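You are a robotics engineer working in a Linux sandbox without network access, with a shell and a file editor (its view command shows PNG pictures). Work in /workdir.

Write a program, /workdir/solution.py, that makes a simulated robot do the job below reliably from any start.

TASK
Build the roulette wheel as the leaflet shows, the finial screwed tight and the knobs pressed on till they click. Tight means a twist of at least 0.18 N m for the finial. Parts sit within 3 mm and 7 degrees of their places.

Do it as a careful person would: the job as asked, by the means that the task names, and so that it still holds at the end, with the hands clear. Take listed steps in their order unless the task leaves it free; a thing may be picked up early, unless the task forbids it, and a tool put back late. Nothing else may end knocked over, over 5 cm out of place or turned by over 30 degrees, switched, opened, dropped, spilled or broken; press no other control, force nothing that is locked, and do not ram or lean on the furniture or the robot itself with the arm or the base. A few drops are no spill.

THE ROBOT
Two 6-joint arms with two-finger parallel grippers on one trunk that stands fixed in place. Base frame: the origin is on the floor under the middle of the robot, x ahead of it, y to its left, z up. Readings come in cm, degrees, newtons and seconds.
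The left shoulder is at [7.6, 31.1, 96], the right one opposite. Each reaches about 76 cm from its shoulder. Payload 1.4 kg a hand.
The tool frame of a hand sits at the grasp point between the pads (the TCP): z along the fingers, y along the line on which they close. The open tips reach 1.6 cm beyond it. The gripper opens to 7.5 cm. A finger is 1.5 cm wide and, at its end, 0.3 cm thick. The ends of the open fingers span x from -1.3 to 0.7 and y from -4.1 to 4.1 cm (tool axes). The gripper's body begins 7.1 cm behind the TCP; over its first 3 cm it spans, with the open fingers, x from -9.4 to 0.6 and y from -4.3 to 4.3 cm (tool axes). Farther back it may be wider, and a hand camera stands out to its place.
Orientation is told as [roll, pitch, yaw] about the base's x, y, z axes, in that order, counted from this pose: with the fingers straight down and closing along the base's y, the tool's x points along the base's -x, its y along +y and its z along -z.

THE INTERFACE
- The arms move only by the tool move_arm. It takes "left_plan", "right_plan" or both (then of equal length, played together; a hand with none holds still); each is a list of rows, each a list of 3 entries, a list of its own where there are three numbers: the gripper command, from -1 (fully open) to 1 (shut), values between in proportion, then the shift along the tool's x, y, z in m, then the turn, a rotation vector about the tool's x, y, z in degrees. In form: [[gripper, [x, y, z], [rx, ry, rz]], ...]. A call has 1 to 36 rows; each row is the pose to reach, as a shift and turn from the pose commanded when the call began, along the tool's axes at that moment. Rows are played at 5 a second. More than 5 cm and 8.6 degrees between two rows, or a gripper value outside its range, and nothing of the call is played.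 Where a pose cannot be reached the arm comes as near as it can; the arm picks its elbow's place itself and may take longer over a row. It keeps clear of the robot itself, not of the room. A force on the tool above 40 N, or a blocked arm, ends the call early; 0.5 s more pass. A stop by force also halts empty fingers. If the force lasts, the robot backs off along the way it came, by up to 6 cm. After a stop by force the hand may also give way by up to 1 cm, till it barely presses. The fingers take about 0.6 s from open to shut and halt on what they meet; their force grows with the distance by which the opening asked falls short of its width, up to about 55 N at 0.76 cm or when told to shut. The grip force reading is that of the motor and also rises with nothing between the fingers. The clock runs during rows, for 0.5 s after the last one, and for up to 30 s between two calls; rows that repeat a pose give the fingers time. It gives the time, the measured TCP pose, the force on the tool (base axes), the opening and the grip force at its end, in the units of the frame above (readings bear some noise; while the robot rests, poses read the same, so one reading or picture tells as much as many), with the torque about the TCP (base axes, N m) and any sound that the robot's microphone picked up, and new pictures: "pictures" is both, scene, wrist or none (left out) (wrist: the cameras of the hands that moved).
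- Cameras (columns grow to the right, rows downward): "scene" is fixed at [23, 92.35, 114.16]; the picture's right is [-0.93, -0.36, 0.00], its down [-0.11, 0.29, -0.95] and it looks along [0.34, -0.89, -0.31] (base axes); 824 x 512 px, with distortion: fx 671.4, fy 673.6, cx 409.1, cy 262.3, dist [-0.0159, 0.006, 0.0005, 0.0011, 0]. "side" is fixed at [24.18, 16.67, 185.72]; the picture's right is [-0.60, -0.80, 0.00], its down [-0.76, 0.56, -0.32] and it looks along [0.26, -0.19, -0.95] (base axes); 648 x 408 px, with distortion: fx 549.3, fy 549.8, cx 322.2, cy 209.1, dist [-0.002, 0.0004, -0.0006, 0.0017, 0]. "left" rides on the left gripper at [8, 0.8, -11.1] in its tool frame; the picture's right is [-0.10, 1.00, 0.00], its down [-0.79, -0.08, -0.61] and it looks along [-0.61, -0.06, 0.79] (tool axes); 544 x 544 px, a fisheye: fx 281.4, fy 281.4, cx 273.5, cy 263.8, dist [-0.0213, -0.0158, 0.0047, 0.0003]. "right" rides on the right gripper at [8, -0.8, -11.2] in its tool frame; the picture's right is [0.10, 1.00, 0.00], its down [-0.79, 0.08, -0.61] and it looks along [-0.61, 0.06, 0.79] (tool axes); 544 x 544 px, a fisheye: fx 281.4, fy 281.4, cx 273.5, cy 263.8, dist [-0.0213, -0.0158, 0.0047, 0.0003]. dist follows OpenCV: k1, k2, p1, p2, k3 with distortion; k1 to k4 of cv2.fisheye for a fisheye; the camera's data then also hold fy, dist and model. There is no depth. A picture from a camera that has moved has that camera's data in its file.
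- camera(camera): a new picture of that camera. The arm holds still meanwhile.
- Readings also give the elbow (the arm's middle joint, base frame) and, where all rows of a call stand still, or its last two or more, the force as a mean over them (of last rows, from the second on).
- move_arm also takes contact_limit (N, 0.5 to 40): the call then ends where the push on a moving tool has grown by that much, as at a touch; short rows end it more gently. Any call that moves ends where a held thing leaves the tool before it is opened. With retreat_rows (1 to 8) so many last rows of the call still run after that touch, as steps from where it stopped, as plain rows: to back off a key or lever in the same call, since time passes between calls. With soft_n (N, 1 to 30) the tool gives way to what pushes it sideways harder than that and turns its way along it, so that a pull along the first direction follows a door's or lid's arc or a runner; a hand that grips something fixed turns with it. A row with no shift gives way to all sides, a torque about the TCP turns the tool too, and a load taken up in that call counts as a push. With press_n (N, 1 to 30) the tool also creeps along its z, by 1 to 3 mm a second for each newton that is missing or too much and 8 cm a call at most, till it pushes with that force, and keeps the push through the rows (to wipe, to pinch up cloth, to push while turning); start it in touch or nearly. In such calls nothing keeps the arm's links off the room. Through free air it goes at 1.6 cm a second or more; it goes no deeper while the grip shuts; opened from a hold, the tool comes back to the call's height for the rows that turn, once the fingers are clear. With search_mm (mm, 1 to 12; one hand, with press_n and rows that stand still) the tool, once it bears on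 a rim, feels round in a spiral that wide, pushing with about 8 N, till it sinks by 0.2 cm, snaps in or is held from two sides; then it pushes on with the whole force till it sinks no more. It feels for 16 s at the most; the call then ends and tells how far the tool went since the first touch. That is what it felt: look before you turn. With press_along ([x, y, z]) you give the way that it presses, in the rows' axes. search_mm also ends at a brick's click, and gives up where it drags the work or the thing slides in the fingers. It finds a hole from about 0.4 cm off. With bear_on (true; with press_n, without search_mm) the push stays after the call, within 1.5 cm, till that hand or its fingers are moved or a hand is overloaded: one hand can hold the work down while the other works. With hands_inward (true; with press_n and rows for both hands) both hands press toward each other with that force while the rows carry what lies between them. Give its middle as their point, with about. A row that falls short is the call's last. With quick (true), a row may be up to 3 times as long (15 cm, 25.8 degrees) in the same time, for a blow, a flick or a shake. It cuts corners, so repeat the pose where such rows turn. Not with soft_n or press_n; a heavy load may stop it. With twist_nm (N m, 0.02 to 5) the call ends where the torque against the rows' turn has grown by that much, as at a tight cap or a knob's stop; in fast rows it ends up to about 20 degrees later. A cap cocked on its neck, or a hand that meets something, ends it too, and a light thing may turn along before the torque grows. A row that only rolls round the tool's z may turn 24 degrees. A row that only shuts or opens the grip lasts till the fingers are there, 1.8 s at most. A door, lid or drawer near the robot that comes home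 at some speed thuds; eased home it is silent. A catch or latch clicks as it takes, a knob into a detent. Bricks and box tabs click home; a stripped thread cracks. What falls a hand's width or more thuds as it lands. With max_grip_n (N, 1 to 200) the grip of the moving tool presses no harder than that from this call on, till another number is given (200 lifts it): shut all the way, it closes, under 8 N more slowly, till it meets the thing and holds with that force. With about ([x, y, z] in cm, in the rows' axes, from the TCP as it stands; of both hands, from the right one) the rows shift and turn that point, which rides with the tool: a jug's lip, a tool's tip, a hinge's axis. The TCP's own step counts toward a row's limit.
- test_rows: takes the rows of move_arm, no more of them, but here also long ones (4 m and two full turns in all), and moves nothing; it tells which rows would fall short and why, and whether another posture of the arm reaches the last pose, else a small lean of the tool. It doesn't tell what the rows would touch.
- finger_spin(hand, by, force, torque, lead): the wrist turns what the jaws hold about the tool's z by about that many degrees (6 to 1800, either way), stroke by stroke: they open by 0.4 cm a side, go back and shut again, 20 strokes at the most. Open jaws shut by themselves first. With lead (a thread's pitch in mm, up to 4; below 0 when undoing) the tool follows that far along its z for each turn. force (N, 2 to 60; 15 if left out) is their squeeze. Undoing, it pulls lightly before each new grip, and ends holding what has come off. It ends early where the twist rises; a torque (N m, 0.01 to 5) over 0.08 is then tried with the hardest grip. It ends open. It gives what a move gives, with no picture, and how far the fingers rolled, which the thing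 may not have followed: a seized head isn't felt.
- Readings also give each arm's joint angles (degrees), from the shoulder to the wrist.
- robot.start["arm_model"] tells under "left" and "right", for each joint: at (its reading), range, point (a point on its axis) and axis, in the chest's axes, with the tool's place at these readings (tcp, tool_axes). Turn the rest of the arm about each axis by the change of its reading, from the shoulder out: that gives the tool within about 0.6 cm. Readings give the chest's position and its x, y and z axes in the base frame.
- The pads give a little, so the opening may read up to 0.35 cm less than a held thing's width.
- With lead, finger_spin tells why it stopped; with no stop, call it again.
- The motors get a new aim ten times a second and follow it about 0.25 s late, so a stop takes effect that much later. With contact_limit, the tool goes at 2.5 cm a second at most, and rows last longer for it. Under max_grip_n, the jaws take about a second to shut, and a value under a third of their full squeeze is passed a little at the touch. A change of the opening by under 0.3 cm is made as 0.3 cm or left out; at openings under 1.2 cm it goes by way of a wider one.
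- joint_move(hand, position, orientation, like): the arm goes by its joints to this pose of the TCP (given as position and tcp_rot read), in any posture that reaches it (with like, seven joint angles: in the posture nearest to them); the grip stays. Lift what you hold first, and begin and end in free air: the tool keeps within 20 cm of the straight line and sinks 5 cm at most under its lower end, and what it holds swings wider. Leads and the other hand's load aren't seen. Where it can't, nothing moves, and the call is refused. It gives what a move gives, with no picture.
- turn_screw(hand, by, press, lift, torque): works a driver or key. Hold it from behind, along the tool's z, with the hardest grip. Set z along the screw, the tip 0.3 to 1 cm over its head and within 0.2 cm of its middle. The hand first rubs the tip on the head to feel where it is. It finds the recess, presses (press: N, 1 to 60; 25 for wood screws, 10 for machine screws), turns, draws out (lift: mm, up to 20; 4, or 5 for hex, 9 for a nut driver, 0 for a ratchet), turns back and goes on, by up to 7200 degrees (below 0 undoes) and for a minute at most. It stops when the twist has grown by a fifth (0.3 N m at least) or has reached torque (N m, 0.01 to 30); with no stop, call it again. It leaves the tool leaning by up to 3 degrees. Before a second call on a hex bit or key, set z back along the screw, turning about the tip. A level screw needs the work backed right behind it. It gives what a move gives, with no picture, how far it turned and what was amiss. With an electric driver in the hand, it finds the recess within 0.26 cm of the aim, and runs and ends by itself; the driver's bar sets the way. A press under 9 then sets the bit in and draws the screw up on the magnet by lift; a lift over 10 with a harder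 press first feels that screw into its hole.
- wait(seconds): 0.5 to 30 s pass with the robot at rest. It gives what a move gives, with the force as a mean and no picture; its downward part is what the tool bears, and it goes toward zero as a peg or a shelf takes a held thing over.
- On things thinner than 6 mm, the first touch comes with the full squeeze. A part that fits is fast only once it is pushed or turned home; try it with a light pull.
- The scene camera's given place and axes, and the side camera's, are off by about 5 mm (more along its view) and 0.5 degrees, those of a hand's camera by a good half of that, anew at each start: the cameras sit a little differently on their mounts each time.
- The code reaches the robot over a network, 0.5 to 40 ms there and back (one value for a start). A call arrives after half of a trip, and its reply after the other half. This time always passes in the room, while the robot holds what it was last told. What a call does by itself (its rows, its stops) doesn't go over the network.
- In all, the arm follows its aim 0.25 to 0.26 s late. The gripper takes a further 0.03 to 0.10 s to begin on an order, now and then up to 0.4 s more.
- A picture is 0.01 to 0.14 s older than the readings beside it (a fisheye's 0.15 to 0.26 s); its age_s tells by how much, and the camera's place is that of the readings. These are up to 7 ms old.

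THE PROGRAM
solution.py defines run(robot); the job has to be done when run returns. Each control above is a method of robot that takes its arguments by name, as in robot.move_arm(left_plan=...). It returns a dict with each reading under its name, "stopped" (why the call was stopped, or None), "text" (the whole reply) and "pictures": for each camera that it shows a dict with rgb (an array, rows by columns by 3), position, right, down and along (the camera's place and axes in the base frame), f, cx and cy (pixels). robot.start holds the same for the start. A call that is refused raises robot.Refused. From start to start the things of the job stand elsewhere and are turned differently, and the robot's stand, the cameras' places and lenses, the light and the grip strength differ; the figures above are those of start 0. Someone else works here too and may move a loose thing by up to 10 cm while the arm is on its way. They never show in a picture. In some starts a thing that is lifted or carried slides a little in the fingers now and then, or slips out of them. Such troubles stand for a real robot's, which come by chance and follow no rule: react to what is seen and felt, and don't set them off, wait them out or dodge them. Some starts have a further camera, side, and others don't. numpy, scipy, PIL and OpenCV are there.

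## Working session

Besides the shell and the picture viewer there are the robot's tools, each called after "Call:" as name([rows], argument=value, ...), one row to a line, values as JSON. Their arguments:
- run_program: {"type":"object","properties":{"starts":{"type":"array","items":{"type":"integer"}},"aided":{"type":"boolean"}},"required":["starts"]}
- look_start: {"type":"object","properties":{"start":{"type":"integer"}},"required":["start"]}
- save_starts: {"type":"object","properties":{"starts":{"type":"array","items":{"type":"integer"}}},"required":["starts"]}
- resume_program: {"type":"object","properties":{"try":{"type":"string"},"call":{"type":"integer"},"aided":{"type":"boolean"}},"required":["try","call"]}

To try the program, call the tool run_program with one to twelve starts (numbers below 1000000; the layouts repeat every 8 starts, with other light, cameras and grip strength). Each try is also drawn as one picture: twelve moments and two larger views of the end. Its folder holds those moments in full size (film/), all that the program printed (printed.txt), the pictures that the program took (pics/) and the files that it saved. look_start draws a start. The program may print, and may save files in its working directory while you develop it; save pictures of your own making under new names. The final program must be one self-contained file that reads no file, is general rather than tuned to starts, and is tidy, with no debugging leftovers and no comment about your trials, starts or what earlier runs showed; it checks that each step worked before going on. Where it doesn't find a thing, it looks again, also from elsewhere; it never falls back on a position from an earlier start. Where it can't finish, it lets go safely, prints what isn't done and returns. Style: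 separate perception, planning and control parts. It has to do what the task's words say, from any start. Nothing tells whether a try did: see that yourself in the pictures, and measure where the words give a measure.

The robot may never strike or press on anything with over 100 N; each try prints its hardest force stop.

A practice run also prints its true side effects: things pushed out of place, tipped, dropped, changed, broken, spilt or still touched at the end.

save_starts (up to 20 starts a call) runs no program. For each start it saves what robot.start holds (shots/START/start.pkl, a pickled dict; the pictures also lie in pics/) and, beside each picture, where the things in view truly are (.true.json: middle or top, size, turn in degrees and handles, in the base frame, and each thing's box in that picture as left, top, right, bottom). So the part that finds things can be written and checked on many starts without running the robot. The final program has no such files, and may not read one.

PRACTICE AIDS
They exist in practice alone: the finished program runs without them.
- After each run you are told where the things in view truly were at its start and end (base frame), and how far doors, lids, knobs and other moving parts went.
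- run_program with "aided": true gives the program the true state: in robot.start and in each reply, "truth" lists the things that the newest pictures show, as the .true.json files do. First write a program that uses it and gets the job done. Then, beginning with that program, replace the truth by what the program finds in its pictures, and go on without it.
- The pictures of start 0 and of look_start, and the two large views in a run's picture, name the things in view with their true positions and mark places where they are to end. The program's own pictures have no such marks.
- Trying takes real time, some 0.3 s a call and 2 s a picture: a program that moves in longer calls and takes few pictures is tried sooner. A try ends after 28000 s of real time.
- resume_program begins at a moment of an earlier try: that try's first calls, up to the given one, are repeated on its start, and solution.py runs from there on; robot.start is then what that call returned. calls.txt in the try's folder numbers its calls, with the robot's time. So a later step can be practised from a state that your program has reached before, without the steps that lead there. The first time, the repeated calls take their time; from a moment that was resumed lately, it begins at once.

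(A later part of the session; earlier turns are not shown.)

```bash
cd /workdir; cat src/53_wheel.py src/60_arm.py src/70_cell.py
```

```text
# ---- moving the bowl -------------------------------------------------------------------

RIM_OPENING, WORKING_REACH, HELPING_REACH, CLEAR_OF_PLATE = 4.5, 52.5, 69.0, 25.5


def rim_pose(bowl, bearing, way):
    """The hand astride the bowl's rim at a bearing, facing one way or the other along it."""
    axes = rotation(19 * DEG * np.cross(UP, direction(bearing))) @ hand_axes(bearing + way * 90 * DEG)
    return frame(bowl[:3, 3] + 14.1 * direction(bearing) + 4.4 * UP - axes @ (0, 0, FINGER_TIP), axes)


@dataclass
class Shift:
    """An arm takes the rim at a bearing and brings the bowl to a goal."""
    arm: "Arm"
    bearing: float
    way: int
    goal: np.ndarray


def slots_awkwardness(arm, seats):
    """For a pose of the bowl: how many of some slots would be too far or too near for an arm, and by how much."""
    def awkwardness(bowl):
        total = 0.0
        for seat in seats:
            pose = bowl @ seat.place
            out = min(length((pose[:3, 3] - hand_axes(yaw_of(pose) + turn, 22 * DEG) @ HAND_OFFSET - arm.model.base)[:2])
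                      for turn in (0, math.pi))
            excess = max(0, out - 47, CLEAR_OF_PLATE - pose[0, 3])
            total += min(excess, 1) + 0.1 * excess
        return total
    return awkwardness


def middle_awkwardness(worker):
    """For a pose of the bowl: how much too far its middle would be for a working arm and for its helper."""
    def awkwardness(bowl):
        near, far = (length((bowl[:3, 3] - arm.model.base)[:2]) for arm in (worker, worker.other))
        return max(0, near - WORKING_REACH + 3) + 0.7 * max(0, far - HELPING_REACH + 6)
    return awkwardness


def crowding(part, worker):
    """For a pose of the bowl: how much too near it would be to a part, or too far for the arms."""
    return lambda bowl: max(0, 25 - apart(part.pose, bowl)) + 0.5 * middle_awkwardness(worker)(bowl)


def middle_is_handy(world, arms):
    near, far = sorted(length((world.bowl.point - arm.model.base)[:2]) for arm in arms)
    return near < WORKING_REACH and far < HELPING_REACH


def bowl_places(world):
    """Where the bowl can be slid to in a straight line, staying on the table and clear of all else."""
    steps = np.array([(x, y, 0) for x in np.arange(-12, 12.1, 1) for y in np.arange(-12, 12.1, 1) if x * x + y * y < 150])
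    ways = world.bowl.point + steps[:, None] * np.array([0, 0.35, 0.7, 1])[:, None]
    others = [thing for thing in world.things if thing.root is not world.bowl]
    rooms = [thing.kind.shape.distance(localise(thing.pose, ways + 0.5 * UP)) - 15.2 - (3 if thing.kind.width else 2)
             for thing in others] + [ways[..., 0] - 32.5]
    clear = np.all([room >= np.minimum(0, room[:, :1] - 0.1) for room in rooms], axis=(0, 2))
    ring = ring_edge(14.0, 0, 4)[:, :3]
    return ways[clear & (world.table.carries(ways[:, -1:] + ring).all(axis=1) | ~steps.any(axis=1)), -1]


def plan_shift(world, arms, awkwardness, turns):
    """One stroke on the rim that makes the bowl's pose as little awkward as can be; None if none helps."""
    start = world.bowl.pose
    goals = [(awkwardness(goal) + 0.08 * apart(goal, start) + 0.1 * abs(turn), goal)
             for place in bowl_places(world) for turn in turns for goal in [upright(place, yaw_of(start) + turn)]]
    goals = sorted((item for item in goals if item[0] < awkwardness(start) - 0.3), key=lambda item: item[0])
    holds = []
    for arm in arms:
        before, during = (Space(world, arm, world.bowl, without) for without in ([world.bowl], world.wheel))
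        for bearing, way in itertools.product(np.arange(0, 360, 7.5) * DEG, (-1, 1)):
            pose = rim_pose(start, bearing, way)
            if min(before.room(raised(pose, rise), RIM_OPENING, reserve=4 * DEG) for rise in (0, 3)) > 0.15:
                holds.append((during, bearing, way, inverse(start) @ pose))
    for _, goal in goals[:600]:
        found = []
        for space, bearing, way, hold in holds:
            if joints_for(space.model.base, goal @ hold) is not None:
                path = [pose @ hold for pose in line_between(start, goal, 4, 20 * DEG)][::-1] + [raised(goal @ hold, 3)]
                if all(space.room(pose, RIM_OPENING, reserve=4 * DEG) > 0.8 for pose in path):
                    joints = np.array([space.joints(pose) for pose in (path[0], start @ hold)])
                    found.append((np.minimum(joints - JOINT_LOW, JOINT_HIGH - joints).min(), Shift(space.arm, bearing, way, goal)))
        if found:
            return max(found, key=lambda item: item[0])[1]
    return None


# ---- turning the finial ----------------------------------------------------------------

BRAKE_RADIUS = 7.3


@dataclass
class Stroke:
    """A clockwise turn of a hand round the finial, from the yaw first down to last."""
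    arm: "Arm"
    lean: float
    first: float
    last: float

    @property
    def span(self):
        return self.first - self.last


def free_yaws(world, arm, finial, lean):
    """The longest run of yaws, from high to low, at which an arm can hold the finial."""
    space, runs = Space(world, arm, finial, without=[finial]), [[]]
    for yaw in heading(finial.point - arm.model.base) + np.arange(100, -101, -10) * DEG:
        pose = grasp_pose(A_FINIAL, finial.pose, yaw, lean)
        if space.room(pose, A_FINIAL.opening, reserve=4 * DEG) > 0.1 and space.joints(raised(pose, 2.5), 2 * DEG) is not None:
            runs[-1].append(yaw)
        else:
            runs.append([])
    return max(runs, key=len)


def plan_stroke(world, arms, finial, wanted):
    """The stroke that comes nearest to a wanted span, with the hand as upright as may be."""
    found = []
    for arm, lean in itertools.product(arms, LEANS[:8]):
        yaws = free_yaws(world, arm, finial, lean)
        if len(yaws) > 2:
            span, middle = min(wanted, yaws[0] - yaws[-1]), (yaws[0] + yaws[-1]) / 2
            far = length((finial.point - arm.model.base)[:2])
            found.append((span / wanted - 0.25 * lean_cost(lean) - 0.01 * far,
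                          Stroke(arm, lean, middle + span / 2, middle - span / 2)))
    if not found:
        raise Trouble("no arm can turn the finial")
    return max(found, key=lambda item: item[0])[1]


def plan_spin(world, arms):
    """How far to spin the rotor clockwise so that an empty pin faces the nearer arm; 0 if there is no need."""
    arm = min(arms, key=lambda arm: length(world.bowl.point - arm.model.base))
    seats = world.open_seats(A_KNOB)
    if any(grasp.cost < 2 for seat in seats for grasp in Reach(world, arm, seat).best()):
        return 0.0
    facing = heading(arm.model.base - world.bowl.point)
    angle = min((heading(seat.point - world.bowl.point) - facing + 25 * DEG) % (2 * math.pi) for seat in seats) - 25 * DEG
    return angle if angle > 25 * DEG else 0.0


def rotor_tipped(rotor, toward, angle=ROTOR_PLAY):
    """How the rotor and all on it move when it is pressed down at a point off its middle."""
    out = direction(heading(toward - rotor.point))
    pivot = rotor.point + ROTOR_PIVOT * out
    return frame(pivot, rotation(angle * np.cross(UP, out))) @ frame(-pivot)


@dataclass
class Brake:
    """The helper's shut finger tips on a point of the rotor's rim, and the stroke that clears them."""
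    pose: np.ndarray
    point: np.ndarray
    strength: float
    stroke: Stroke


def plan_brakes(world, stroke, finial):
    """Ways for the other hand to hold the rotor still while the finial is tightened, the best first."""
    worker, helper, rotor, span = stroke.arm, stroke.arm.other, finial.on, 5
    space, sunk = Space(world, helper, rotor), Space(world, helper, rotor, without=[rotor])
    yaws = free_yaws(world, worker, finial, stroke.lean)
    span = min(span, len(yaws) - 1)
    sweep = [body_balls(worker.model, worker.model.joints(grasp_pose(A_FINIAL, finial.pose, yaw, stroke.lean)), OPEN)
             for yaw in yaws]
    tips = np.array([(x, y, FINGER_TIP) for x in (finger_slant(FINGER_TIP), FINGER_FRONT) for y in (-0.33, 0.33)])
    found = []
    for swing, roll, lean in itertools.product((0, -25, 25, -50, 50), (-90, -45, 0, 45, 90), range(5, 46, 5)):
        out = direction(heading(helper.model.base - rotor.point) + swing * DEG)
        point = rotor.point + BRAKE_RADIUS * out + 1.4 * UP
        axes = hand_axes(heading(point - helper.model.base), lean * DEG) @ rot_z(roll * DEG)
        pose = frame(point - axes @ tips[np.argsort(tips @ axes[2])[:2]].mean(axis=0), axes)
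        if min(space.room(raised(pose, rise), 0, reserve=3.5 * DEG) for rise in (0.7, 3)) > 0.4 and \
                sunk.room(shifted(pose, 0.6 * out - 0.7 * UP), 0) > 0.2:
            balls = body_balls(helper.model, helper.model.joints(pose), OPEN)
            gaps = [ball_gap(balls, other) for other in sweep]
            gap, first = max((min(min(gaps[k:k + span + 1]), 4) - 0.01 * abs(2 * k + span + 1 - len(yaws)), k)
                             for k in range(len(yaws) - span))
            if gap > 0.8:
                strength = helper.model.strength(pose, point)
                found.append((min(strength, 14) + 0.8 * gap - 0.02 * lean,
                              Brake(pose, point, strength, Stroke(worker, stroke.lean, yaws[first], yaws[first + span]))))
    return [brake for _, brake in sorted(found, key=lambda item: -item[0])]
# ======================================================================================
# Control
# ======================================================================================

SHAKE = np.array([0.6, 1.7, -1.5, 0.9, 0.6, 0.5]) * DEG
SCATTER = np.array([0.25, 0.25, 0.6, 1 * DEG, 1 * DEG, 1 * DEG])


def reading_of(reply, side):
    turn = Rotation.from_euler("xyz", reply[side + "_tcp_rot"], degrees=True).as_matrix()
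    return frame(reply[side + "_position"], turn @ HAND_DOWN)


def camera_of(picture):
    left, _, right = np.linalg.svd(np.array([picture["right"], picture["down"], picture["along"]], float).T)
    return frame(picture["position"], left @ right)


def quiver(aims, first, last):
    """Adds to rows of joint angles a to-and-fro whose strength runs from first to last."""
    strengths = np.linspace(first, last, len(aims))
    return [aim + SHAKE * strength * (-1) ** k for k, (aim, strength) in enumerate(zip(aims, strengths))]


def off_plate(reading):
    """An aim, moved ahead or up just so far that the robot does not hold the hand back from its plate."""
    moves = (shifted(reading, step * way) for step in np.arange(0, 3, 0.1) for way in (AHEAD, UP))
    return next((moved for moved in moves if plate_gap(moved) > 0.3), reading)


class Link:
    """The robot, its newest readings, and the sounds that it has picked up."""

    def __init__(self, robot):
        self.robot, self.reply, self.sounds = robot, robot.start, ""

    def move(self, side, rows):
        try:
            self.reply = self.robot.move_arm(**{side + "_plan": rows})
        except self.robot.Refused as refusal:
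            raise Trouble(f"the robot refused a move: {refusal}") from None
        self.sounds += f"{self.reply.get('heard') or ''}"
        return self.reply["stopped"] or ("out of reach" if "out of reach" in self.reply["text"] else None)

    def picture(self, side):
        return self.robot.camera(camera=side)["pictures"][side]


class Arm:
    """Moves one hand to true poses. Friction in the joints is shaken out by a fading quiver."""

    def __init__(self, link, side):
        self.link, self.side, self.other = link, side, None
        self.aim = reading_of(link.reply, side)
        base = np.array(link.reply["chest position"], float) + (6, 30 if side == "left" else -30, 0)
        picture = link.reply["pictures"][side]
        self.model = ArmModel(base, inverse(self.aim) @ camera_of(picture), picture)
        self.opening, self.grip, self.parked = OPEN, None, False
        self.lag = np.zeros(6)

    @property
    def joints(self):
        return joints_for(self.model.base, reading_of(self.link.reply, self.side), stretch=True)

    @property
    def aimed_joints(self):
        return joints_for(self.model.base, self.aim, stretch=True)

    @property
    def hand(self):
        return self.model.hand(self.joints)

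    @property
    def gap(self):
        return self.link.reply[self.side + "_finger_gap"]

    @property
    def twist(self):
        """The torque that resists a clockwise turn about the vertical."""
        return self.link.reply[self.side + "_ft_torque"][2]

    def aim_for(self, pose, force=0 * UP, point=None):
        """The joint angles to aim at for the hand to be at a pose, bearing its load and pushing on a point."""
        joints = self.model.joints(nudged(pose, self.lag))
        joints = self.model.joints(pose) if joints is None else joints
        if joints is None:
            raise Trouble("a place is out of reach")
        push = self.model.strain(joints, force, pose[:3, 3] if point is None else point) if force.any() else 0
        return joints + self.burden(joints) + push

    def burden(self, joints):
        """The give of the joints under what the hand holds."""
        if not self.grip:
            return 0
        return self.model.strain(joints, self.grip.kind.weight * UP, (self.model.hand(joints) @ self.grip.pose)[:3, 3])

    def play(self, aims):
        """Plays rows of joint angles."""
        poses, self.parked = [self.aim], False
        for joints in aims:
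            poses += line_between(poses[-1], off_plate(tool_pose(self.model.base, joints)), 4.9, 8.4 * DEG)
        for first in range(1, len(poses), 36):
            batch = poses[first:first + 36]
            steps = [inverse(self.aim) @ pose for pose in batch]
            stop = self.link.move(self.side, [[1 - 2 * self.opening / OPEN, (step[:3, 3] / 100).tolist(),
                                               (rotation_vector(step[:3, :3]) / DEG).tolist()] for step in steps])
            self.aim = reading_of(self.link.reply, self.side) if stop else batch[-1]
            if self.link.reply["stopped"]:
                self.other.aim = reading_of(self.link.reply, self.other.side)
            if self.grip and (self.gap < 0.25 or "left the tool" in (stop or "")):
                part, self.grip = Thing(self.grip.kind, self.hand @ self.grip.pose), None
                raise Missing(part, "slipped out of the fingers")
            if stop:
                raise Trouble(f"the {self.side} arm was stopped: {stop}")

    def follow(self, path, speed):
        """Runs along a dense path at so many cm a row, starting and ending gently."""
        self.play(self.paced(path, speed) + [self.aim_for(path[-1])])

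    def paced(self, path, speed):
        aims = np.array([self.aimed_joints] + [self.aim_for(pose) for pose in path])
        steps = [step_between(a, b) for a, b in zip([self.hand] + path, path)]
        rows = np.cumsum([0] + [max(length(step[:3]) / speed, length(step[3:]) / (7.5 * DEG), 1e-6) for step in steps])
        count = math.ceil(rows[-1]) + 1
        paces = np.minimum(1, 0.5 * np.minimum(np.arange(1, count + 1), np.arange(count, 0, -1)))
        times = np.cumsum(paces) / paces.sum() * rows[-1]
        return list(np.array([np.interp(times, rows, column) for column in aims.T]).T)

    def settle(self, pose, level=0.15, height=0.15):
        """Brings the hand, in free air, to a nearby pose within some limits, and learns how it trails its aim."""
        for _ in range(6):
            self.play(self.paced(line_between(self.hand, pose), 1.5) + quiver([self.aim_for(pose)] * 10, 1.0, 0.0))
            miss = step_between(self.hand, pose)
            note("settle", self.side, self.grip and self.grip.kind.name, self.joints[2] / DEG, miss[:3], self.lag[:3], quiet=True)
            self.lag = np.clip(self.lag + miss - 0.7 * np.clip(miss, -SCATTER, SCATTER), -3 * SCATTER, 3 * SCATTER)
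            if length(miss[:2]) < level and abs(miss[2]) < height:
                break

    def feel(self, path, push, point):
        """Goes along a path with a quiver, pushing down on a point with a force that grows to push."""
        forces = np.minimum(np.arange(1, len(path) + 1) / 4, 1) * push
        aims = [self.aim_for(pose, -force * UP, point) for pose, force in zip(path, forces)]
        self.play(quiver(aims, 0.8, 0.6) + quiver(aims[-1:] * 5, 0.5, 0.0))

    def press(self, pose, force, point):
        """Stays at a pose while pushing on a point with a force."""
        aim = self.aim_for(pose, force, point)
        self.play(list(np.linspace(self.aimed_joints, aim, 4))[1:] + quiver([aim] * 4, 0.4, 0.0))

    def relax(self):
        """Stops pushing on anything."""
        self.play(list(np.linspace(self.aimed_joints, self.joints + self.burden(self.joints), 4))[1:])

        self.opening = opening
        self.play([self.aimed_joints] * 2)

    def shoot(self):
        load = (self.grip.kind.shape, self.grip.pose) if self.grip else None
        return Shot(self.model, self.link.picture(self.side), self.joints, self.gap, load)
class Cell:
    """The two arms, how they get about, and how they look round."""

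    def __init__(self, robot):
        self.link, self.world = Link(robot), World()
        self.arms = [Arm(self.link, side) for side in SIDES]
        self.arms[0].other, self.arms[1].other = self.arms[::-1]
        self.surveys = 0

    def travel(self, arm, pose, floor=0.0):
        space, arm.lag = Space(self.world, arm, floor=floor, margin=0.3), 0.3 * arm.lag
        path = space.route(arm.hand, pose, max(arm.gap, arm.opening), arm.grip)
        arm.follow(path, 3.0 if arm.grip else 4.5)

    def go(self, arm, pose, opening=None, floor=0.0, within=0.6):
        """Brings a hand to a pose, with the other arm out of the way, and opens it there as wanted."""
        self.park(arm.other, floor)
        self.travel(arm, pose, floor)
        arm.opening = arm.opening if opening is None else opening
        arm.settle(pose, within, within)

    def park(self, arm, floor=0.0):
        if not arm.parked:
            lean = np.clip(hand_lean(arm.hand) if arm.grip else 0, 5 * DEG, 40 * DEG)
            self.travel(arm, parking_pose(arm.model.base, lean), floor)
            arm.parked = True

    def rise(self, arm, height):
        arm.settle(Space(self.world, arm).highest(arm.hand, height), 0.6, 0.6)

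    def get_clear(self, arm):
        """Stops a hand pushing and raises it off the work; if that cannot be, it steps to where there is most room."""
        try:
            arm.relax()
            if not arm.grip and arm.opening == 0 and arm.gap > 0.3:
                arm.set_grip(arm.gap + 1.5)
            if arm.hand[2, 3] < self.world.height + 17:
                self.rise(arm, 4)
        except Missing:
            raise
        except Trouble:
            arm.play([arm.aim_for(Space(self.world, arm).roomiest(arm.hand, arm.gap, arm.grip))])

    def shots_from(self, arm, poses, floor=0.0, openings=(OPEN, 5.5, 3.5)):
        """Takes a picture at each of some poses that the hand can get to."""
        for pose, opening in zip(poses, itertools.cycle(openings)):
            try:
                self.go(arm, pose, opening, floor, within=np.inf)
            except Trouble:
                note("no shot", sys.exc_info()[1])
                continue
            yield arm.shoot()

    def overview(self):
        self.surveys += 1
        return [shot for arm in self.arms if not arm.grip
                for shot in self.shots_from(arm, survey_poses(arm.model.base, self.surveys - 1))]

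    def survey(self):
        """Looks over the table with both hands and learns the arms' errors from the bowl."""
        for arm in sorted(self.arms, key=lambda arm: abs(arm.hand[1, 3])):
            self.park(arm)
        shots, sightings = [], []
        while not sightings:
            if self.surveys == 3:
                raise Trouble("the bowl is nowhere to be seen")
            shots = self.overview()
            for arm in self.arms:
                arm.model.sight_fingers([shot for shot in shots if shot.model is arm.model])
            sightings = list(filter(None, map(sight_bowl, shots)))
        self.learn(shots, sightings)
        for arm in self.arms:
            poses = calibration_poses(Space(self.world, arm, floor=11), self.world.bowl.pose, 6)
            for shot in self.shots_from(arm, poses, floor=11):
                shots.append(shot)
                sightings += filter(None, [sight_bowl(shot, self.world.bowl.pose)])
        if self.learn(shots, sightings) > 1:
            self.world.take_stock(self.overview())

    def learn(self, shots, sightings):
        """Sets up the arms' models and the world anew; gives the number of places where the bowl has stood."""
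        result, world = calibrate_allowing_a_move(sightings), self.world
        for model, errors in result.errors.items():
            model.errors = errors
        world.bowl = Thing(A_BOWL, result.bowls[-1])
        world.height, world.things = world.bowl.point[2], [world.bowl]
        note("learn", len(sightings), result.cost, np.round(result.misfits, 1), world.bowl.point, yaw_of(world.bowl.pose) / DEG, len(result.bowls))
        for arm in self.arms:
            arm.model.cloth = cloth_round([shot.view() for shot in shots if shot.model is arm.model], world.bowl.pose)
        world.take_stock(shots)
        return len(result.bowls)

    def find_bowl(self, shots):
        """Takes the bowl's pose from the first of some shots that shows it well; gives False if none does."""
        bowl = self.world.bowl
        for shot in shots:
            sighting = sight_bowl(shot, bowl.pose, self.world.filled(A_DEFLECTOR))
            if sighting and length(sighting.bowl[:3, 3] - shot.view().eye) < 48:
                note("bowl", step_between(bowl.pose, sighting.bowl) / np.repeat([1, DEG], 3))
                bowl.place = upright((*sighting.bowl[:2, 3], self.world.height), yaw_of(sighting.bowl))
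                return True
        return False

    def seek_bowl(self):
        """Looks for the bowl from above its last place, with a free hand, and then from farther off."""
        for arm in sorted(self.arms, key=lambda arm: length(self.world.bowl.point - arm.model.base)):
            if not arm.grip:
                poses = calibration_poses(Space(self.world, arm, floor=13), self.world.bowl.pose, 3)
                if self.find_bowl(self.shots_from(arm, poses + survey_poses(arm.model.base, 0), floor=13)):
                    return
        raise Trouble("the bowl is nowhere to be seen")
```

```bash
cd /workdir; cat src/80_fitter.py src/90_job.py
```

```text
class Fitter:
    """Takes parts and puts them down or into their seats, checking each step."""

    RUBS = ((0.1, 0.3, 1.0), (0.3, 0.5, 1.0), (0.5, 0.7, 1.0), (0.7, 0.2, 2.0), (0.3, 0.9, 3.0))
    PROBES = ((0.07, 0), (0.22, 0), (-0.1, 0), (0.07, 0.17), (0.07, -0.17))

    def __init__(self, cell):
        self.cell, self.world = cell, cell.world

    def look(self, arm, *trackers, yaws=(0.0,)):
        """Takes a picture, and finds in it what the hand holds and the tracked things."""
        shot = arm.shoot()
        if arm.grip:
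            if not arm.grip.update(shot.view(past_load=False)):
                raise Trouble(f"the {arm.grip.kind.name} sits askew in the fingers")
            shot.load = (arm.grip.kind.shape, arm.grip.pose)
        view = shot.view()
        for tracker in trackers:
            if not tracker.update(view, yaws):
                raise Missing(tracker.thing)
            tracker.thing.found_at(tracker.pose)
        return view

    def approach(self, grasp):
        """Brings the open hand round a loose part, looking as it comes down."""
        arm, part = grasp.arm, grasp.thing
        space = Space(self.world, arm, part, without=[part], margin=0)
        tracker = Tracker(self.world, part, spread(0.7, 0.3, (3 if part.fallen else 0.4) * DEG, 4 * DEG))
        if behind_plate(arm.model.eye(raised(grasp.pose, 3)), part.point):
            for pose in close_poses(Space(self.world, arm), part, 2):
                self.cell.go(arm, pose, OPEN)
                self.look(arm, tracker)
        self.cell.go(arm, space.highest(grasp.pose, 5), grasp.hold.opening)
        if part.on:
            view = self.look(arm, Tracker(self.world, part.on, tracker.doubt))
            tracker = Tracker(self.world, part, spread(0.2, 0.15, 0.6 * DEG, 3 * DEG))
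            if not tracker.update(view):
                raise Missing(part)
            part.found_at(tracker.pose)
        else:
            self.look(arm, tracker)
        if not tracker.sightings:
            raise Missing(part)
        arm.settle(space.highest(grasp.pose, min(part.kind.height - part.kind.tip_height, 2) + 0.5), 0.25, 0.4)
        self.look(arm, tracker)
        arm.settle(grasp.pose)
        self.look(arm, tracker)

    def take(self, grasp):
        """Closes the hand on a loose part and lifts it; a grip that is not as it should be is taken anew."""
        arm, part, kind, hold = grasp.arm, grasp.thing, grasp.thing.kind, grasp.hold
        for allowed in (0.3, 0.4, 0.6):
            self.approach(grasp)
            arm.set_grip(0)
            note("closed", kind.name, arm.gap, step_between(grasp.pose, arm.hand)[:3])
            if abs(arm.gap - kind.gap + kind.width - hold.width) < 0.3 and abs(arm.hand[2, 3] - grasp.pose[2, 3]) < allowed:
                break
            arm.set_grip(hold.opening)
        else:
            self.cell.rise(arm, 3)
            raise Missing(part)
        held = inverse(arm.hand) @ part.pose
        held[1, 3] = 0
        self.world.things.remove(part)
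        arm.grip = Grip(kind, hold.width, held, held, part)
        self.cell.rise(arm, 2)
        self.look(arm)

    def let_go(self, arm, thing):
        """Opens the hand, leaving a thing behind, and draws back a little."""
        opening, arm.grip = arm.grip.width + 1.4, None
        self.world.things.append(thing)
        arm.relax()
        arm.set_grip(opening)
        self.cell.rise(arm, min(thing.kind.height - thing.kind.tip_height, 2) + 1)

    @staticmethod
    def hand_for(grasp, place):
        """The hand's pose that has its part, as it truly sits in the fingers, at a place."""
        hold = inverse(grasp.arm.grip.pose)
        turn = wrapped(hand_yaw(grasp.hold.pose) - hand_yaw(hold))
        if grasp.thing.kind is A_DEFLECTOR and grasp.thing.on:
            turn = round(turn / math.pi) * math.pi
        return place @ upright((0, 0, 0), turn) @ hold

    def put(self, grasp):
        if grasp.thing.on is None:
            self.set_down(grasp)
        else:
            self.seat(grasp)

    def set_down(self, grasp):
        """Puts the held part on the table."""
        arm, place = grasp.arm, grasp.thing
        self.cell.go(arm, raised(self.hand_for(grasp, place.pose), 2))
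        arm.grip.update(arm.shoot().view(past_load=False))
        pose = self.hand_for(grasp, place.pose)
        arm.settle(raised(pose, 0.9), 0.2, 0.3)
        arm.feel(line_between(raised(pose, 0.9), raised(pose, -0.6), 0.17), 0, place.point)
        left_at = arm.hand @ arm.grip.pose
        note("set down", place.kind.name, step_between(place.pose, left_at)[:3], tilt_of(left_at) / DEG)
        self.let_go(arm, Thing(place.kind, left_at if place.fallen else upright(left_at[:3, 3], yaw_of(left_at))))

    def seat(self, grasp):
        """Lowers the held part into its seat, lets go, and sees that it sits there."""
        arm, seat, kind = grasp.arm, grasp.thing, grasp.thing.kind
        spins = np.array([0, -8, 8, -16, 16] if kind is A_KNOB else [0]) * DEG
        tracker = Tracker(self.world, seat.on, spread(0.5, 0.3, 0.4 * DEG, (4 if kind is A_KNOB else 2) * DEG))

        def hand():
            mouth = tracker.pose @ raised(seat.place, kind.entry)
            return self.hand_for(grasp, upright(mouth[:3, 3] - kind.entry * UP, yaw_of(mouth)))

        self.cell.go(arm, Space(self.world, arm).highest(hand(), kind.entry + (3.3 if kind is A_DEFLECTOR else 2.2)))
        self.look(arm, tracker, yaws=spins)
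        for ahead, aside in self.PROBES if kind is A_KNOB else [(0, 0)] * (3 if kind is A_DEFLECTOR else 1):
            arm.settle(raised(hand(), kind.entry + 0.7), 0.15, 0.3)
            self.look(arm, tracker, yaws=spins)
            pose = self.enter(arm, shifted(hand(), rot_z(hand_yaw(hand())) @ (ahead, aside, 0)), kind)
            if pose is not None:
                break
            tracker.doubt = tracker.doubt + spread(0.05, 0.05, 0.2 * DEG, (4 if kind is A_KNOB else 1) * DEG)
        else:
            raise Trouble(f"the {kind.name} does not go into its seat")
        if kind is A_KNOB:
            self.click_on(arm, pose, seat)
        elif kind is A_FINIAL:
            self.start_thread(arm, pose, seat)
        yaw = yaw_of(arm.hand @ arm.grip.pose) - yaw_of(seat.on.pose)
        part = Thing(kind, seat.place if kind is A_DEFLECTOR else upright(seat.place[:3, 3], yaw), seat.on)
        self.let_go(arm, part)
        if kind is not A_KNOB:
            self.confirm(arm, part, tracker)

    def enter(self, arm, pose, kind):
        """Feels the held part down to a pose; where it stands on a rim or jams, it is rubbed round till it sinks.

        Gives the pose at which it went in, or None.
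        """
        point, rubs = (pose @ arm.grip.pose)[:3, 3], list(self.RUBS[:{A_KNOB: 1, A_DEFLECTOR: 3}.get(kind)])
        arm.settle(raised(pose, kind.entry + 0.45), 0.1, 0.3)
        arm.feel(line_between(raised(pose, kind.entry + 0.45), raised(pose, kind.entry - 0.5), 0.12), 0, point)
        before = np.inf
        while (height := arm.hand[2, 3] - pose[2, 3]) > min(0.27, 0.45 * kind.entry):
            note("enter", kind.name, height, arm.hand[:2, 3] - pose[:2, 3], len(rubs))
            if height < kind.entry - 0.6:
                pose = shifted(pose, (arm.hand[:3, 3] - pose[:3, 3]) * (1, 1, 0))
            if height < min(before - 0.25, kind.entry - 0.3):
                arm.feel(line_between(raised(pose, height), raised(pose, max(height - 1.5, -0.1)), 0.17), 1.0, point)
            elif rubs:
                first, last, push = rubs.pop(0)
                arm.feel(spiral(raised(pose, height - 0.2), first, last), push, point)
            elif height < min(0.5, 0.42 * kind.entry):
                break
            else:
                return None
            before = height
        note("entered", kind.name, height, arm.hand[:2, 3] - pose[:2, 3], len(rubs))
        return shifted(pose, (arm.hand[:3, 3] - pose[:3, 3]) * (1, 1, 0))

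    def click_on(self, arm, pose, seat):
        """Presses the held knob on till it clicks, going with the rotor as that tips."""
        link, rotor = self.cell.link, seat.on.on
        strength, link.sounds = arm.model.strength(pose, seat.point), ""
        for force, share in zip((3, 6, 9, 13, 16, 19, 22, 25), (0, 0.45, 1, 1, 1, 1, 1, 1)):
            if "snap" not in link.sounds and force < strength + 3:
                tipped = rotor_tipped(rotor, seat.point, share * ROTOR_PLAY)
                arm.press(tipped @ pose, -min(force, strength) * tipped[:3, 2], carry(tipped, seat.point))
                note("press", force, strength, step_between(pose, arm.hand) / np.repeat([1, DEG], 3), link.sounds)
        arm.press(tipped @ pose, -3 * UP, seat.point)
        arm.press(pose, 0 * UP, seat.point)
        if "snap" not in link.sounds:
            raise Trouble("a knob does not click on")

    def start_thread(self, arm, pose, seat):
        """Gives the finial its first part of a turn before it is let go."""
        space = Space(self.world, arm, seat)
        poses = [swung(raised(pose, -0.35), seat.point, -turn * DEG) for turn in range(6, 121, 6)]
        poses = list(itertools.takewhile(lambda pose: space.room(raised(pose, 0.35), 3.8, reserve=4 * DEG) > 0, poses))
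        arm.play([arm.aim_for(pose) for pose in poses + poses[-1:] * 2])

    def confirm(self, arm, part, tracker):
        """Sees that a part that has been let go sits in its seat; if that is in doubt, it has to be sought."""
        view = arm.shoot().view()
        tracker.doubt = tracker.doubt + spread(0.1, 0.1, 0.3 * DEG, 0.5 * DEG)
        tracker.update(view)
        expected = tracker.pose @ part.place
        match = locate(view, part.kind.shape, expected, spread(0.1, 0.3, 3 * DEG, 3 * DEG), self.world.blockers(part))
        step = step_between(expected, match.pose)
        note("confirm", part.kind.name, match.score, match.share, step / np.repeat([1, DEG], 3))
        if match.score < 0.65 or length(step[:3]) > 0.5 or length(step[3:5]) > 7 * DEG:
            self.world.things.remove(part)
            raise Missing(Thing(part.kind, part.pose), "does not seem to sit in its seat")
class Job:
    """Builds the wheel in the leaflet's order, and picks up the thread again after a setback."""

    MOST_SETBACKS, MOST_SHIFTS = 20, 10

    def __init__(self, robot):
        self.cell = Cell(robot)
        self.world, self.arms = self.cell.world, self.cell.arms
        self.fitter = Fitter(self.cell)
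        self.turner, self.seeker = Turner(self.cell, self.fitter), Seeker(self.cell)
        self.setbacks = self.shifts = 0
        self.cross_seen = False

    def build(self):
        if self.world.bowl is None:
            self.cell.survey()
        trouble = None
        while self.world.still_to_fit() or not self.world.finial_tight:
            mark(self)
            try:
                if trouble:
                    trouble, cause = None, trouble
                    self.recover(cause)
                self.advance()
            except Trouble as new:
                note("TROUBLE", new, where())
                trouble, self.setbacks = new, self.setbacks + 1
                if self.setbacks > self.MOST_SETBACKS:
                    raise

    def advance(self):
        """Does the next piece of work."""
        kind = (self.world.still_to_fit() + [A_KNOB])[0]
        holder = next((arm for arm in self.arms if arm.grip), None)
        if holder:
            self.finish_carry(holder)
        elif kind is not A_DEFLECTOR and not middle_is_handy(self.world, self.arms) and self.draw_bowl_in():
            pass
        elif kind is A_KNOB and not self.world.finial_tight:
            self.screw()
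        elif kind is not A_KNOB or self.present_pin():
            self.fetch(kind)

    def fetch(self, kind):
        """Takes a loose part toward its seat, unless the bowl has to be moved or the part stood up first."""
        loose = self.world.loose(kind)
        if not loose:
            return self.seeker.search_table(kind)
        plan = cheapest(plan_righting(self.world, self.arms, part) for part in loose if part.fallen)
        if not plan.take:
            plan = plan_carry(self.world, self.arms, kind, 0.5)
            if kind is A_DEFLECTOR and plan.cost > FAIR_COST and any(part.on for part in loose) and self.turn_slots_near():
                return
            plan = plan if plan.take else plan_carry(self.world, self.arms, kind, -0.05)
        if not plan.take:
            return self.make_room(loose[0])
        note("PLAN", kind.name, plan.take.arm.side, "%.1f" % plan.cost, "lean %.0f yaws %.0f %.0f" % (hand_lean(plan.take.pose) / DEG, hand_yaw(plan.take.pose) / DEG, hand_yaw(plan.put.pose) / DEG), plan.take.thing.point[:2], plan.put.thing.point)
        self.attempt(self.fitter.take, plan.take)
        self.attempt(self.fitter.put, plan.put)

    def attempt(self, action, grasp):
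        """Takes or puts a part; a pose of the hand at which that fails is shunned from then on."""
        try:
            action(grasp)
        except Trouble:
            self.world.failed_poses.append(grasp.pose)
            raise

    def finish_carry(self, arm):
        """Brings a part that is already in a hand to a seat, or else back to where it can be gripped anew."""
        grip, tries = arm.grip, arm.grip.setbacks
        grip.setbacks += 1
        seats = self.world.open_seats(grip.kind) if tries < 2 and not grip.home.fallen else []
        places = bare_places(self.world, grip.home, [arm], arm.hand[:3, 3], 12)
        for choice in (seats, [grip.home] if grip.home.on and tries < 3 else [], places[tries % 3::3], [grip.home]):
            grasp = plan_put(self.world, arm, choice)
            if grasp:
                return self.attempt(self.fitter.put, grasp)
        raise Trouble(f"there is no place to put the {grip.kind.name}")

    def shift_bowl(self, awkwardness, turns):
        shift = plan_shift(self.world, self.arms, awkwardness, turns) if self.shifts < self.MOST_SHIFTS else None
        if shift:
            self.shifts += 1
            self.turner.shift_bowl(shift)
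        return shift is not None

    def turn_slots_near(self):
        part = self.world.loose(A_DEFLECTOR)[0]
        arm = min(self.arms, key=lambda arm: length(part.root.point - arm.model.base))
        return self.shift_bowl(slots_awkwardness(arm, self.world.open_seats(A_DEFLECTOR)), np.arange(-60, 61, 15) * DEG)

    def worker(self):
        """The arm that is nearer to the bowl and to the knobs."""
        points = [knob.point for knob in self.world.loose(A_KNOB)] + [self.world.bowl.point] * 4
        return min(self.arms, key=lambda arm: length(np.mean(points, axis=0) - arm.model.base))

    def draw_bowl_in(self):
        return self.shift_bowl(middle_awkwardness(self.worker()), np.array([0, -15, 15]) * DEG)

    def make_room(self, part):
        """Slides the bowl away from a part that cannot be taken as it lies close beside it."""
        beside = 15 < apart(part.pose, self.world.bowl.pose) < 24
        if not (beside and self.shift_bowl(crowding(part, self.worker()), np.array([0, -15, 15]) * DEG)):
            raise Missing(part, "is where no arm can take it from")

    def screw(self):
        finial, self.cross_seen = self.world.fitted(A_FINIAL)[0], False
        if finial.place[2, 3] > FINIAL_TIGHT + 0.01:
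            self.turner.run_down(finial)
        elif self.turner.tries < 2 or not self.draw_bowl_in():
            self.turner.tighten(finial)

    def present_pin(self):
        """Gives True once the cross has been seen with an empty pin where a hand can press hard enough."""
        if not self.cross_seen:
            self.turner.find_cross()
            self.cross_seen = True
        angle = plan_spin(self.world, self.arms)
        if angle:
            self.cross_seen = False
            self.turner.spin(self.world.fitted(A_FINIAL)[0], angle)
        return not angle

    def back_off(self):
        """Takes both hands off the work; a part that is held stays held."""
        for arm in sorted(self.arms, key=lambda arm: -arm.hand[2, 3]):
            if not arm.parked:
                self.cell.get_clear(arm)

    def recover(self, trouble):
        """Brings what is known up to date after a setback."""
        self.back_off()
        self.cross_seen = False
        if not isinstance(trouble, Missing):
            return
        thing = trouble.thing
        if thing.root is self.world.bowl:
            self.cell.seek_bowl()
        elif thing.kind is A_TRAY:
            self.seeker.take_stock()
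        else:
            self.world.things = [other for other in self.world.things if other is not thing]
            self.seeker.find(thing.kind, thing.point)

    def stand_down(self):
        """Puts down what is held and takes the hands clear."""
        for arm in self.arms:
            for _ in range(2):
                try:
                    if arm.grip:
                        arm.grip.setbacks = 2
                        self.finish_carry(arm)
                    self.cell.park(arm)
                except Trouble:
                    with suppress(Trouble):
                        self.back_off()

    def left_undone(self):
        undone = [kind.name for kind in self.world.still_to_fit()]
        return undone + ["tightening the finial"] * (not self.world.finial_tight)


def run(robot):
    job = Job(robot)
    try:
        job.build()
    except Trouble as trouble:
        print(f"Stopped, as {trouble}. Not done: {', '.join(job.left_undone())}.")
    else:
        print("The wheel is built.")
    job.stand_down()
```

```bash
cd /workdir; cat dev/dd.py; echo ------; cat dev/extra3.py; echo ------; cat dev/t33.py; echo -----; cat dev/tail.py; echo ----; cat dev/lib.py; cat dev/build.sh
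```

```text
exec(open('sk.py').read())
def cases(which=None):
    for r in (200,201,202,204):
        for f in sorted(glob.glob(f'/workdir/runs/055_start{r}/truth_*.pkl'),key=lambda f:int(f.split('_')[-1][:-4])):
            n,m,off,D,new,known=pickle.load(open(f,'rb'))
            if which and not any(w in f'{r}_{n}' for w in which): continue
            yield f'{r}_{n}',f'055_{r}_{n}',f'055_{r}_{m}',np.array(new)+off,D[new],[np.array(c)+off for c in D if c!=new]
------
def real_run(robot):
    job=Job(robot); cell=job.cell; W=job.world; cell.survey(); rng=np.random.default_rng(int(os.getcwd().split('start')[-1]))
    TR=[]; real_pic=Link.picture
    def picture(self,side):
        rep=self.robot.camera(camera=side); t=rep.get('truth'); t=t['things'] if isinstance(t,dict) else t
        TR.extend(t or []); return rep['pictures'][side]
    Link.picture=picture
    fr=list(rng.permutation([0.06,0.15,0.3,0.45,0.6,0.8])+rng.uniform(-.04,.04,6)); drops({'deflector':[None,fr[0],fr[1],None]+fr[2:]})
    known=[]
    while W.loose(A_DEFLECTOR):
        try: job.advance()
        except Missing as m:
            if 'purpose' not in str(m): note('TROUBLE',m); job.back_off(); W.things=[t for t in W.things if t is not m.thing or t is W.bowl or t.kind is A_TRAY]; continue
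            job.back_off(); TR.clear(); p=np.r_[m.thing.point[:2],W.height]
            V=job.seeker.views(p,lambda s:overhead_poses(s,p),floor=5); keep_dev(W,V,p,A_DEFLECTOR); n=len(LOG)
            B=[t for t in TR if t['name']=='roulette bowl']; off=np.r_[W.bowl.point[:2]-B[0]['centre'][:2],W.height-74] if B else np.zeros(3)
            D={tuple(t['centre']):t for t in TR if 'deflector' in t['name']}
            have=[t.point for t in W.things if t.kind is A_DEFLECTOR]+known
            new=sorted(D,key=lambda c:-min([length((c+off-h)[:2]) for h in have]+[9]))[0]; q=new+off; known.append(q)
            note('STRAY',n,len(V),q,D[new])
            V=job.seeker.close_views(Thing(A_DEFLECTOR,frame(q-0.7*UP))); keep_dev(W,V,q,A_DEFLECTOR)
            pickle.dump((n,len(LOG),off,D,new,list(known)),open('truth_%d.pkl'%n,'wb'))
        except Trouble as t:
            note('TROUBLE',t,where()); job.back_off(); job.setbacks+=1
            if job.setbacks>4: break
------
exec(open('dd.py').read())
note=lambda *a,**k:0
rows=[]
for name,a,b,q,t,others in cases(sys.argv[1:]):
    W,V,p,k=load_seek(a); t0=time.time(); g=Ground(W,p); S=g.spots(V); val=lambda s:g.marked[tuple(np.round((s[:2]-g.points[0,0,:2])/g.PACE).astype(int)[::-1])]
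    S=[s for s in S if length((s-q)[:2])<1.9 or all(length((s-o)[:2])>1.9 for o in others if all(length((o-x.point)[:2])>1.3 for x in W.things))]
    r=[i for i,s in enumerate(S) if length((s-q)[:2])<1.9]
    print(name,'t%d'%t['tilt'],'rank',r[:1],'%.2f'%val(S[r[0]]) if r else '',(S[r[0]]-q) if r else '','false',[(round(float(val(s)),2),*s.round(1).tolist()) for i,s in enumerate(S) if i not in r][:2],'%.1fs'%(time.time()-t0))
    im=cv2.resize(cv2.cvtColor(np.clip(g.marked*400,0,255).astype(np.uint8),cv2.COLOR_GRAY2BGR),None,fx=2,fy=2,interpolation=cv2.INTER_CUBIC)
    cv2.circle(im,tuple(((q[:2]-g.points[0,0,:2])*8).astype(int)),20,(0,0,255),1); cv2.putText(im,name,(2,12),0,.4,(255,255,255)); rows.append(im)
mont(rows,6)
-----

# ---------------- dev harness ----------------
import pickle, os, time, traceback, copy, sys, glob
np.set_printoptions(precision=2,suppress=True,linewidth=200)
LOG=[]; T0=time.time(); BASE=[0]; SHOTLOG=[]
def note(*a,quiet=False):
    s=' '.join(('%.2f'%x if isinstance(x,float) else str(x)) for x in a)
    with open('quiet.txt' if quiet else 'notes.txt','a') as f: f.write('[%d %.0fs] '%(BASE[0]+len(LOG),time.time()-T0)+s+'\n')
def where(): return ' <'.join('%s:%d'%(f.name,f.lineno) for f in traceback.extract_tb(sys.exc_info()[2])[::-1][:5])
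class Recorder:
    def __init__(s,robot): s._r=robot; s.start=robot.start; s.Refused=robot.Refused
    def __getattr__(s,name):
        if name.startswith('_'): raise AttributeError(name)
        f=getattr(s._r,name)
        def call(**kw):
            try: rep=f(**kw)
            except s.Refused as e: note('REFUSED',e); raise
            keep={k:v for k,v in rep.items() if k not in('scene','side','left','right')}
            LOG.append(name)
            with open('log.pkl','ab') as g: pickle.dump((name,kw,keep),g)
            if rep.get('stopped'): note('STOPPED',name,rep['stopped'])
            if rep.get('heard'): note('HEARD',rep['heard'])
            for l in rep['text'].split('\n'):
                if 'out of reach' in l: note('SHORT',l[:200])
            return rep
        return call
def named():
    N={id(v):k for k,v in globals().items() if isinstance(v,(Shape,Lathe,Convex,Kind)) or (isinstance(v,type) and v.__module__==__name__)}
    return N
def mark(job):
    N=named(); N[id(type(job))]='Job'
    class Pick(pickle.Pickler):
        def persistent_id(s,o): return 'robot' if isinstance(o,Recorder) else N.get(id(o))
    n=BASE[0]+len(LOG); T=job.world.table; keep=T.points; T.points=None
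    with open('ck_%d.pkl'%n,'wb') as f: Pick(f).dump(job)
    T.points=keep
def restore(path,robot):
    class U(pickle.Unpickler):
        def persistent_load(s,k): return robot if k=='robot' else globals()[k]
    job=U(open(path,'rb')).load(); T=job.world.table; T.points=T.place(np.dstack(np.meshgrid(*map(np.arange,T.SIZE)))); return job
real_run=run
def run(robot):
    r=Recorder(robot); pickle.dump(robot.start,open('log.pkl','wb'))
    try:
        if robot.start.get('time',0)>0.5 and RESUME:
            t=robot.start['time']; path=[p for p in RESUME if abs(restore('../'+p,r).cell.link.reply['time']-t)<1.5 or len(RESUME)==1][0]
            job=restore('../'+path,r); BASE[0]=int(path.split('_')[-1][:-4]); keep=Job
            globals()['Job']=lambda robot:job; job.MOST_SETBACKS=job.setbacks+MORE
            if 'main' in globals(): return main(job)
        else: Job.MOST_SETBACKS=MORE
        real_run(r); note('END')
    except Exception: note(traceback.format_exc()); print(traceback.format_exc()[-600:])
RESUME=[]; MORE=10
def keep_dev(world,views,point,kind):
    N=named()
    class Pick(pickle.Pickler):
        def persistent_id(s,o): return N.get(id(o))
    V=[copy.copy(v) for v in views]
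    for v in V:
        for k in ('tones','edge_maps','oddness'): v.__dict__.pop(k,None)
    T=world.table; keep=T.points; T.points=None
    with open('seek_%d.pkl'%(BASE[0]+len(LOG)),'wb') as f: Pick(f).dump((world,V,point,kind))
    T.points=keep
def drops(plan):
    """plan: {kind name: [fraction of the carry, or None, for each carry of that kind]}"""
    real=Cell.travel; done=[]
    def travel(self,arm,pose,floor=0.0):
        g=arm.grip
        if g and not any(g is d for d in done) and not g.home.fallen and plan.get(g.kind.name):
            done.append(g); f=plan[g.kind.name].pop(0)
            if f is not None:
                path=Space(self.world,arm,floor=floor,margin=0.3).route(arm.hand,pose,arm.gap,g)
                d=np.cumsum([length(b[:3,3]-a[:3,3]) for a,b in zip([arm.hand]+path,path)]); k=max(1,int(np.searchsorted(d,f*d[-1])))
                arm.follow(path[:k],3.0); note('DROP',g.kind.name,f,(arm.hand@g.pose)[:3,3])
                arm.opening=arm.gap+0.8; arm.grip=None; arm.follow(path[k:k+3] or path[-1:],3.0); arm.set_grip(0)
                raise Missing(Thing(g.kind,arm.hand@g.pose),'was dropped on purpose')
        return real(self,arm,pose,floor)
    Cell.travel=travel
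class Enough(Exception): pass
def until(test):
    """ends a resumed try at the first mark at which test(job) holds"""
    global mark
    real=mark
    def mark(job):
        real(job)
        if test(job): raise Trouble('the practice is over')
----
"""loads src modules into one namespace for dev scripts"""
import glob,os,pickle,sys,time
for _f in sorted(glob.glob('/workdir/src/*.py')): exec(compile(open(_f).read(),_f,'exec'),globals())
np.set_printoptions(precision=2,suppress=True,linewidth=200)
from mont import mont
def crop(view,P,r,size=400,matches=(),gamma=0.7):
    u=view.project(np.array(P,float)); h=2*r*281/length(view.eye-P); s=size/h
    M=np.array([[s,0,size/2-s*u[0]],[0,s,size/2-s*u[1]]])
    im=cv2.warpAffine((255*(view.rgb[:,:,::-1]/255.)**gamma).astype(np.uint8),M,(size,size),flags=cv2.INTER_CUBIC)
    for m in matches:
        if m.outline is None: continue
        px=view.project(carry(m.pose,m.outline.rows[:,:3])) @M[:,:2].T+M[:,2]
        for p,w in zip(px,m.weights): cv2.circle(im,tuple(np.round(p*8).astype(int)),12,(0,0,255) if w>.4 else (255,0,0),-1,cv2.LINE_AA,3)
        cv2.putText(im,'%.2f'%m.score,(2,14),0,.5,(255,255,255))
    return im
BASES={'left':np.array([6,30,96.]),'right':np.array([6,-30,96.])}
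def read_pose_(rep,side): return frame(rep[side+'_position'],Rotation.from_euler('xyz',rep[side+'_tcp_rot'],degrees=True).as_matrix()@HAND_DOWN)
def cam_pose_(pic):
    u,_,vt=np.linalg.svd(np.array([pic['right'],pic['down'],pic['along']],float).T); return frame(pic['position'],u@vt)
def logpics(run,tag=None): return [e for e in pickle.load(open(f'/workdir/runs/{run}/log.pkl','rb')) if e['kind']=='pic' and (tag is None or e['tag']==tag)]
import traceback
def note(*a,quiet=False): print(*a)
def load_ck(run,name,robot=None):
    class U(pickle.Unpickler):
        def persistent_load(s,k): return robot if k=='robot' else globals()[k]
    return U(open(f'/workdir/runs/{run}/ck_{name}.pkl','rb')).load()
def load_log(run):
    f=open(f'/workdir/runs/{run}/log.pkl','rb'); first=pickle.load(f)
    if not isinstance(first,dict): return first
    L=[]
    while True:
        try: L.append(pickle.load(f))
        except Exception: return first,L
class ReplayEnd(Exception): pass
class Replay:
    class Refused(Exception): pass
    def __init__(s,run,at=0):
        s.start,s.log=load_log(run); s.i=at
    def __getattr__(s,name):
        if name.startswith('_'): raise AttributeError(name)
        def call(**kw):
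            if s.i>=len(s.log) or s.log[s.i][0]!=name: raise ReplayEnd((s.i,name))
            s.i+=1; return s.log[s.i-1][2]
        return call
import json
KINDS={'bowl':A_BOWL,'bearing':A_BEARING,'rotor':A_ROTOR,'turret':A_TURRET,'cross':A_CROSS,'deflector':A_DEFLECTOR,'finial':A_FINIAL,'knob':A_KNOB}
def tpose(t): return upright([*t['centre'][:2],t['foot_top_z'][0]],t['yaw']*DEG)
def true_things(k):
    seen={}
    for f in glob.glob(f'/workdir/shots/{k}/pics/*.true.json')+glob.glob(f'/workdir/shots/{k}/*.true.json'):
        j=json.load(open(f)); j=j if isinstance(j,list) else [v for v in j.values() if isinstance(v,list)][0]
        for t in j: seen[(t['name'],tuple(t['centre']))]=t
    T=[Thing(KINDS[t['name'].split()[-1]],tpose(t)) for t in seen.values()]
    d=[t.pose for t in T if t.kind is A_DEFLECTOR]; m=np.mean([p[:3,3] for p in d],0); m[2]=74
    return T+[Thing(A_TRAY,upright(m,yaw_of(d[0])))]
def ideal(side): return ArmModel(BASES[side],frame((8,.8 if side=='left' else -.8,-11.1)),None)
def load_survey(r):
    d=pickle.load(open('/workdir/dev/surveys.pkl','rb'))[r]; M=[]
    for b,m,e in d['models']: M.append(ArmModel(b,m,d['shots'][0][1])); M[-1].errors=e
    shots=[Shot(M[k],p,j,g) for k,p,j,g in d['shots']]
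    for m in M: m.cloth=cloth_round([s.view() for s in shots if s.model is m],d['bowl'])
    return M,shots,d['bowl']
def views_at(run,calls=None,ck=None,keep=lambda k,side,j:True):
    """views of logged pictures, with the arm models of a checkpoint"""
    cks=sorted(int(f.split('_')[-1][:-4]) for f in glob.glob(f'/workdir/runs/{run}/ck_*.pkl'))
    job=load_ck(run,ck or cks[0]); f=open(f'/workdir/runs/{run}/log.pkl','rb'); last=pickle.load(f); k=0
    while calls is None or k<max(calls):
        try: n,kw,rep=pickle.load(f)
        except Exception: break
        k+=1
        if n!='camera': last=rep; continue
        side=kw['camera']; arm=job.arms[SIDES.index(side)]; j=joints_for(arm.model.base,reading_of(last,side),True)
        if (calls is None or k in calls) and keep(k,arm,j): yield k,side,Shot(arm.model,rep['pictures'][side],j,last[side+'_finger_gap']).view()
#!/bin/bash
# usage: build.sh [extra code]   (dev build)
cd /workdir; (for f in src/*.py; do cat $f; echo; echo; done; cat dev/tail.py; echo "$1") > solution.py; python -m py_compile solution.py
```

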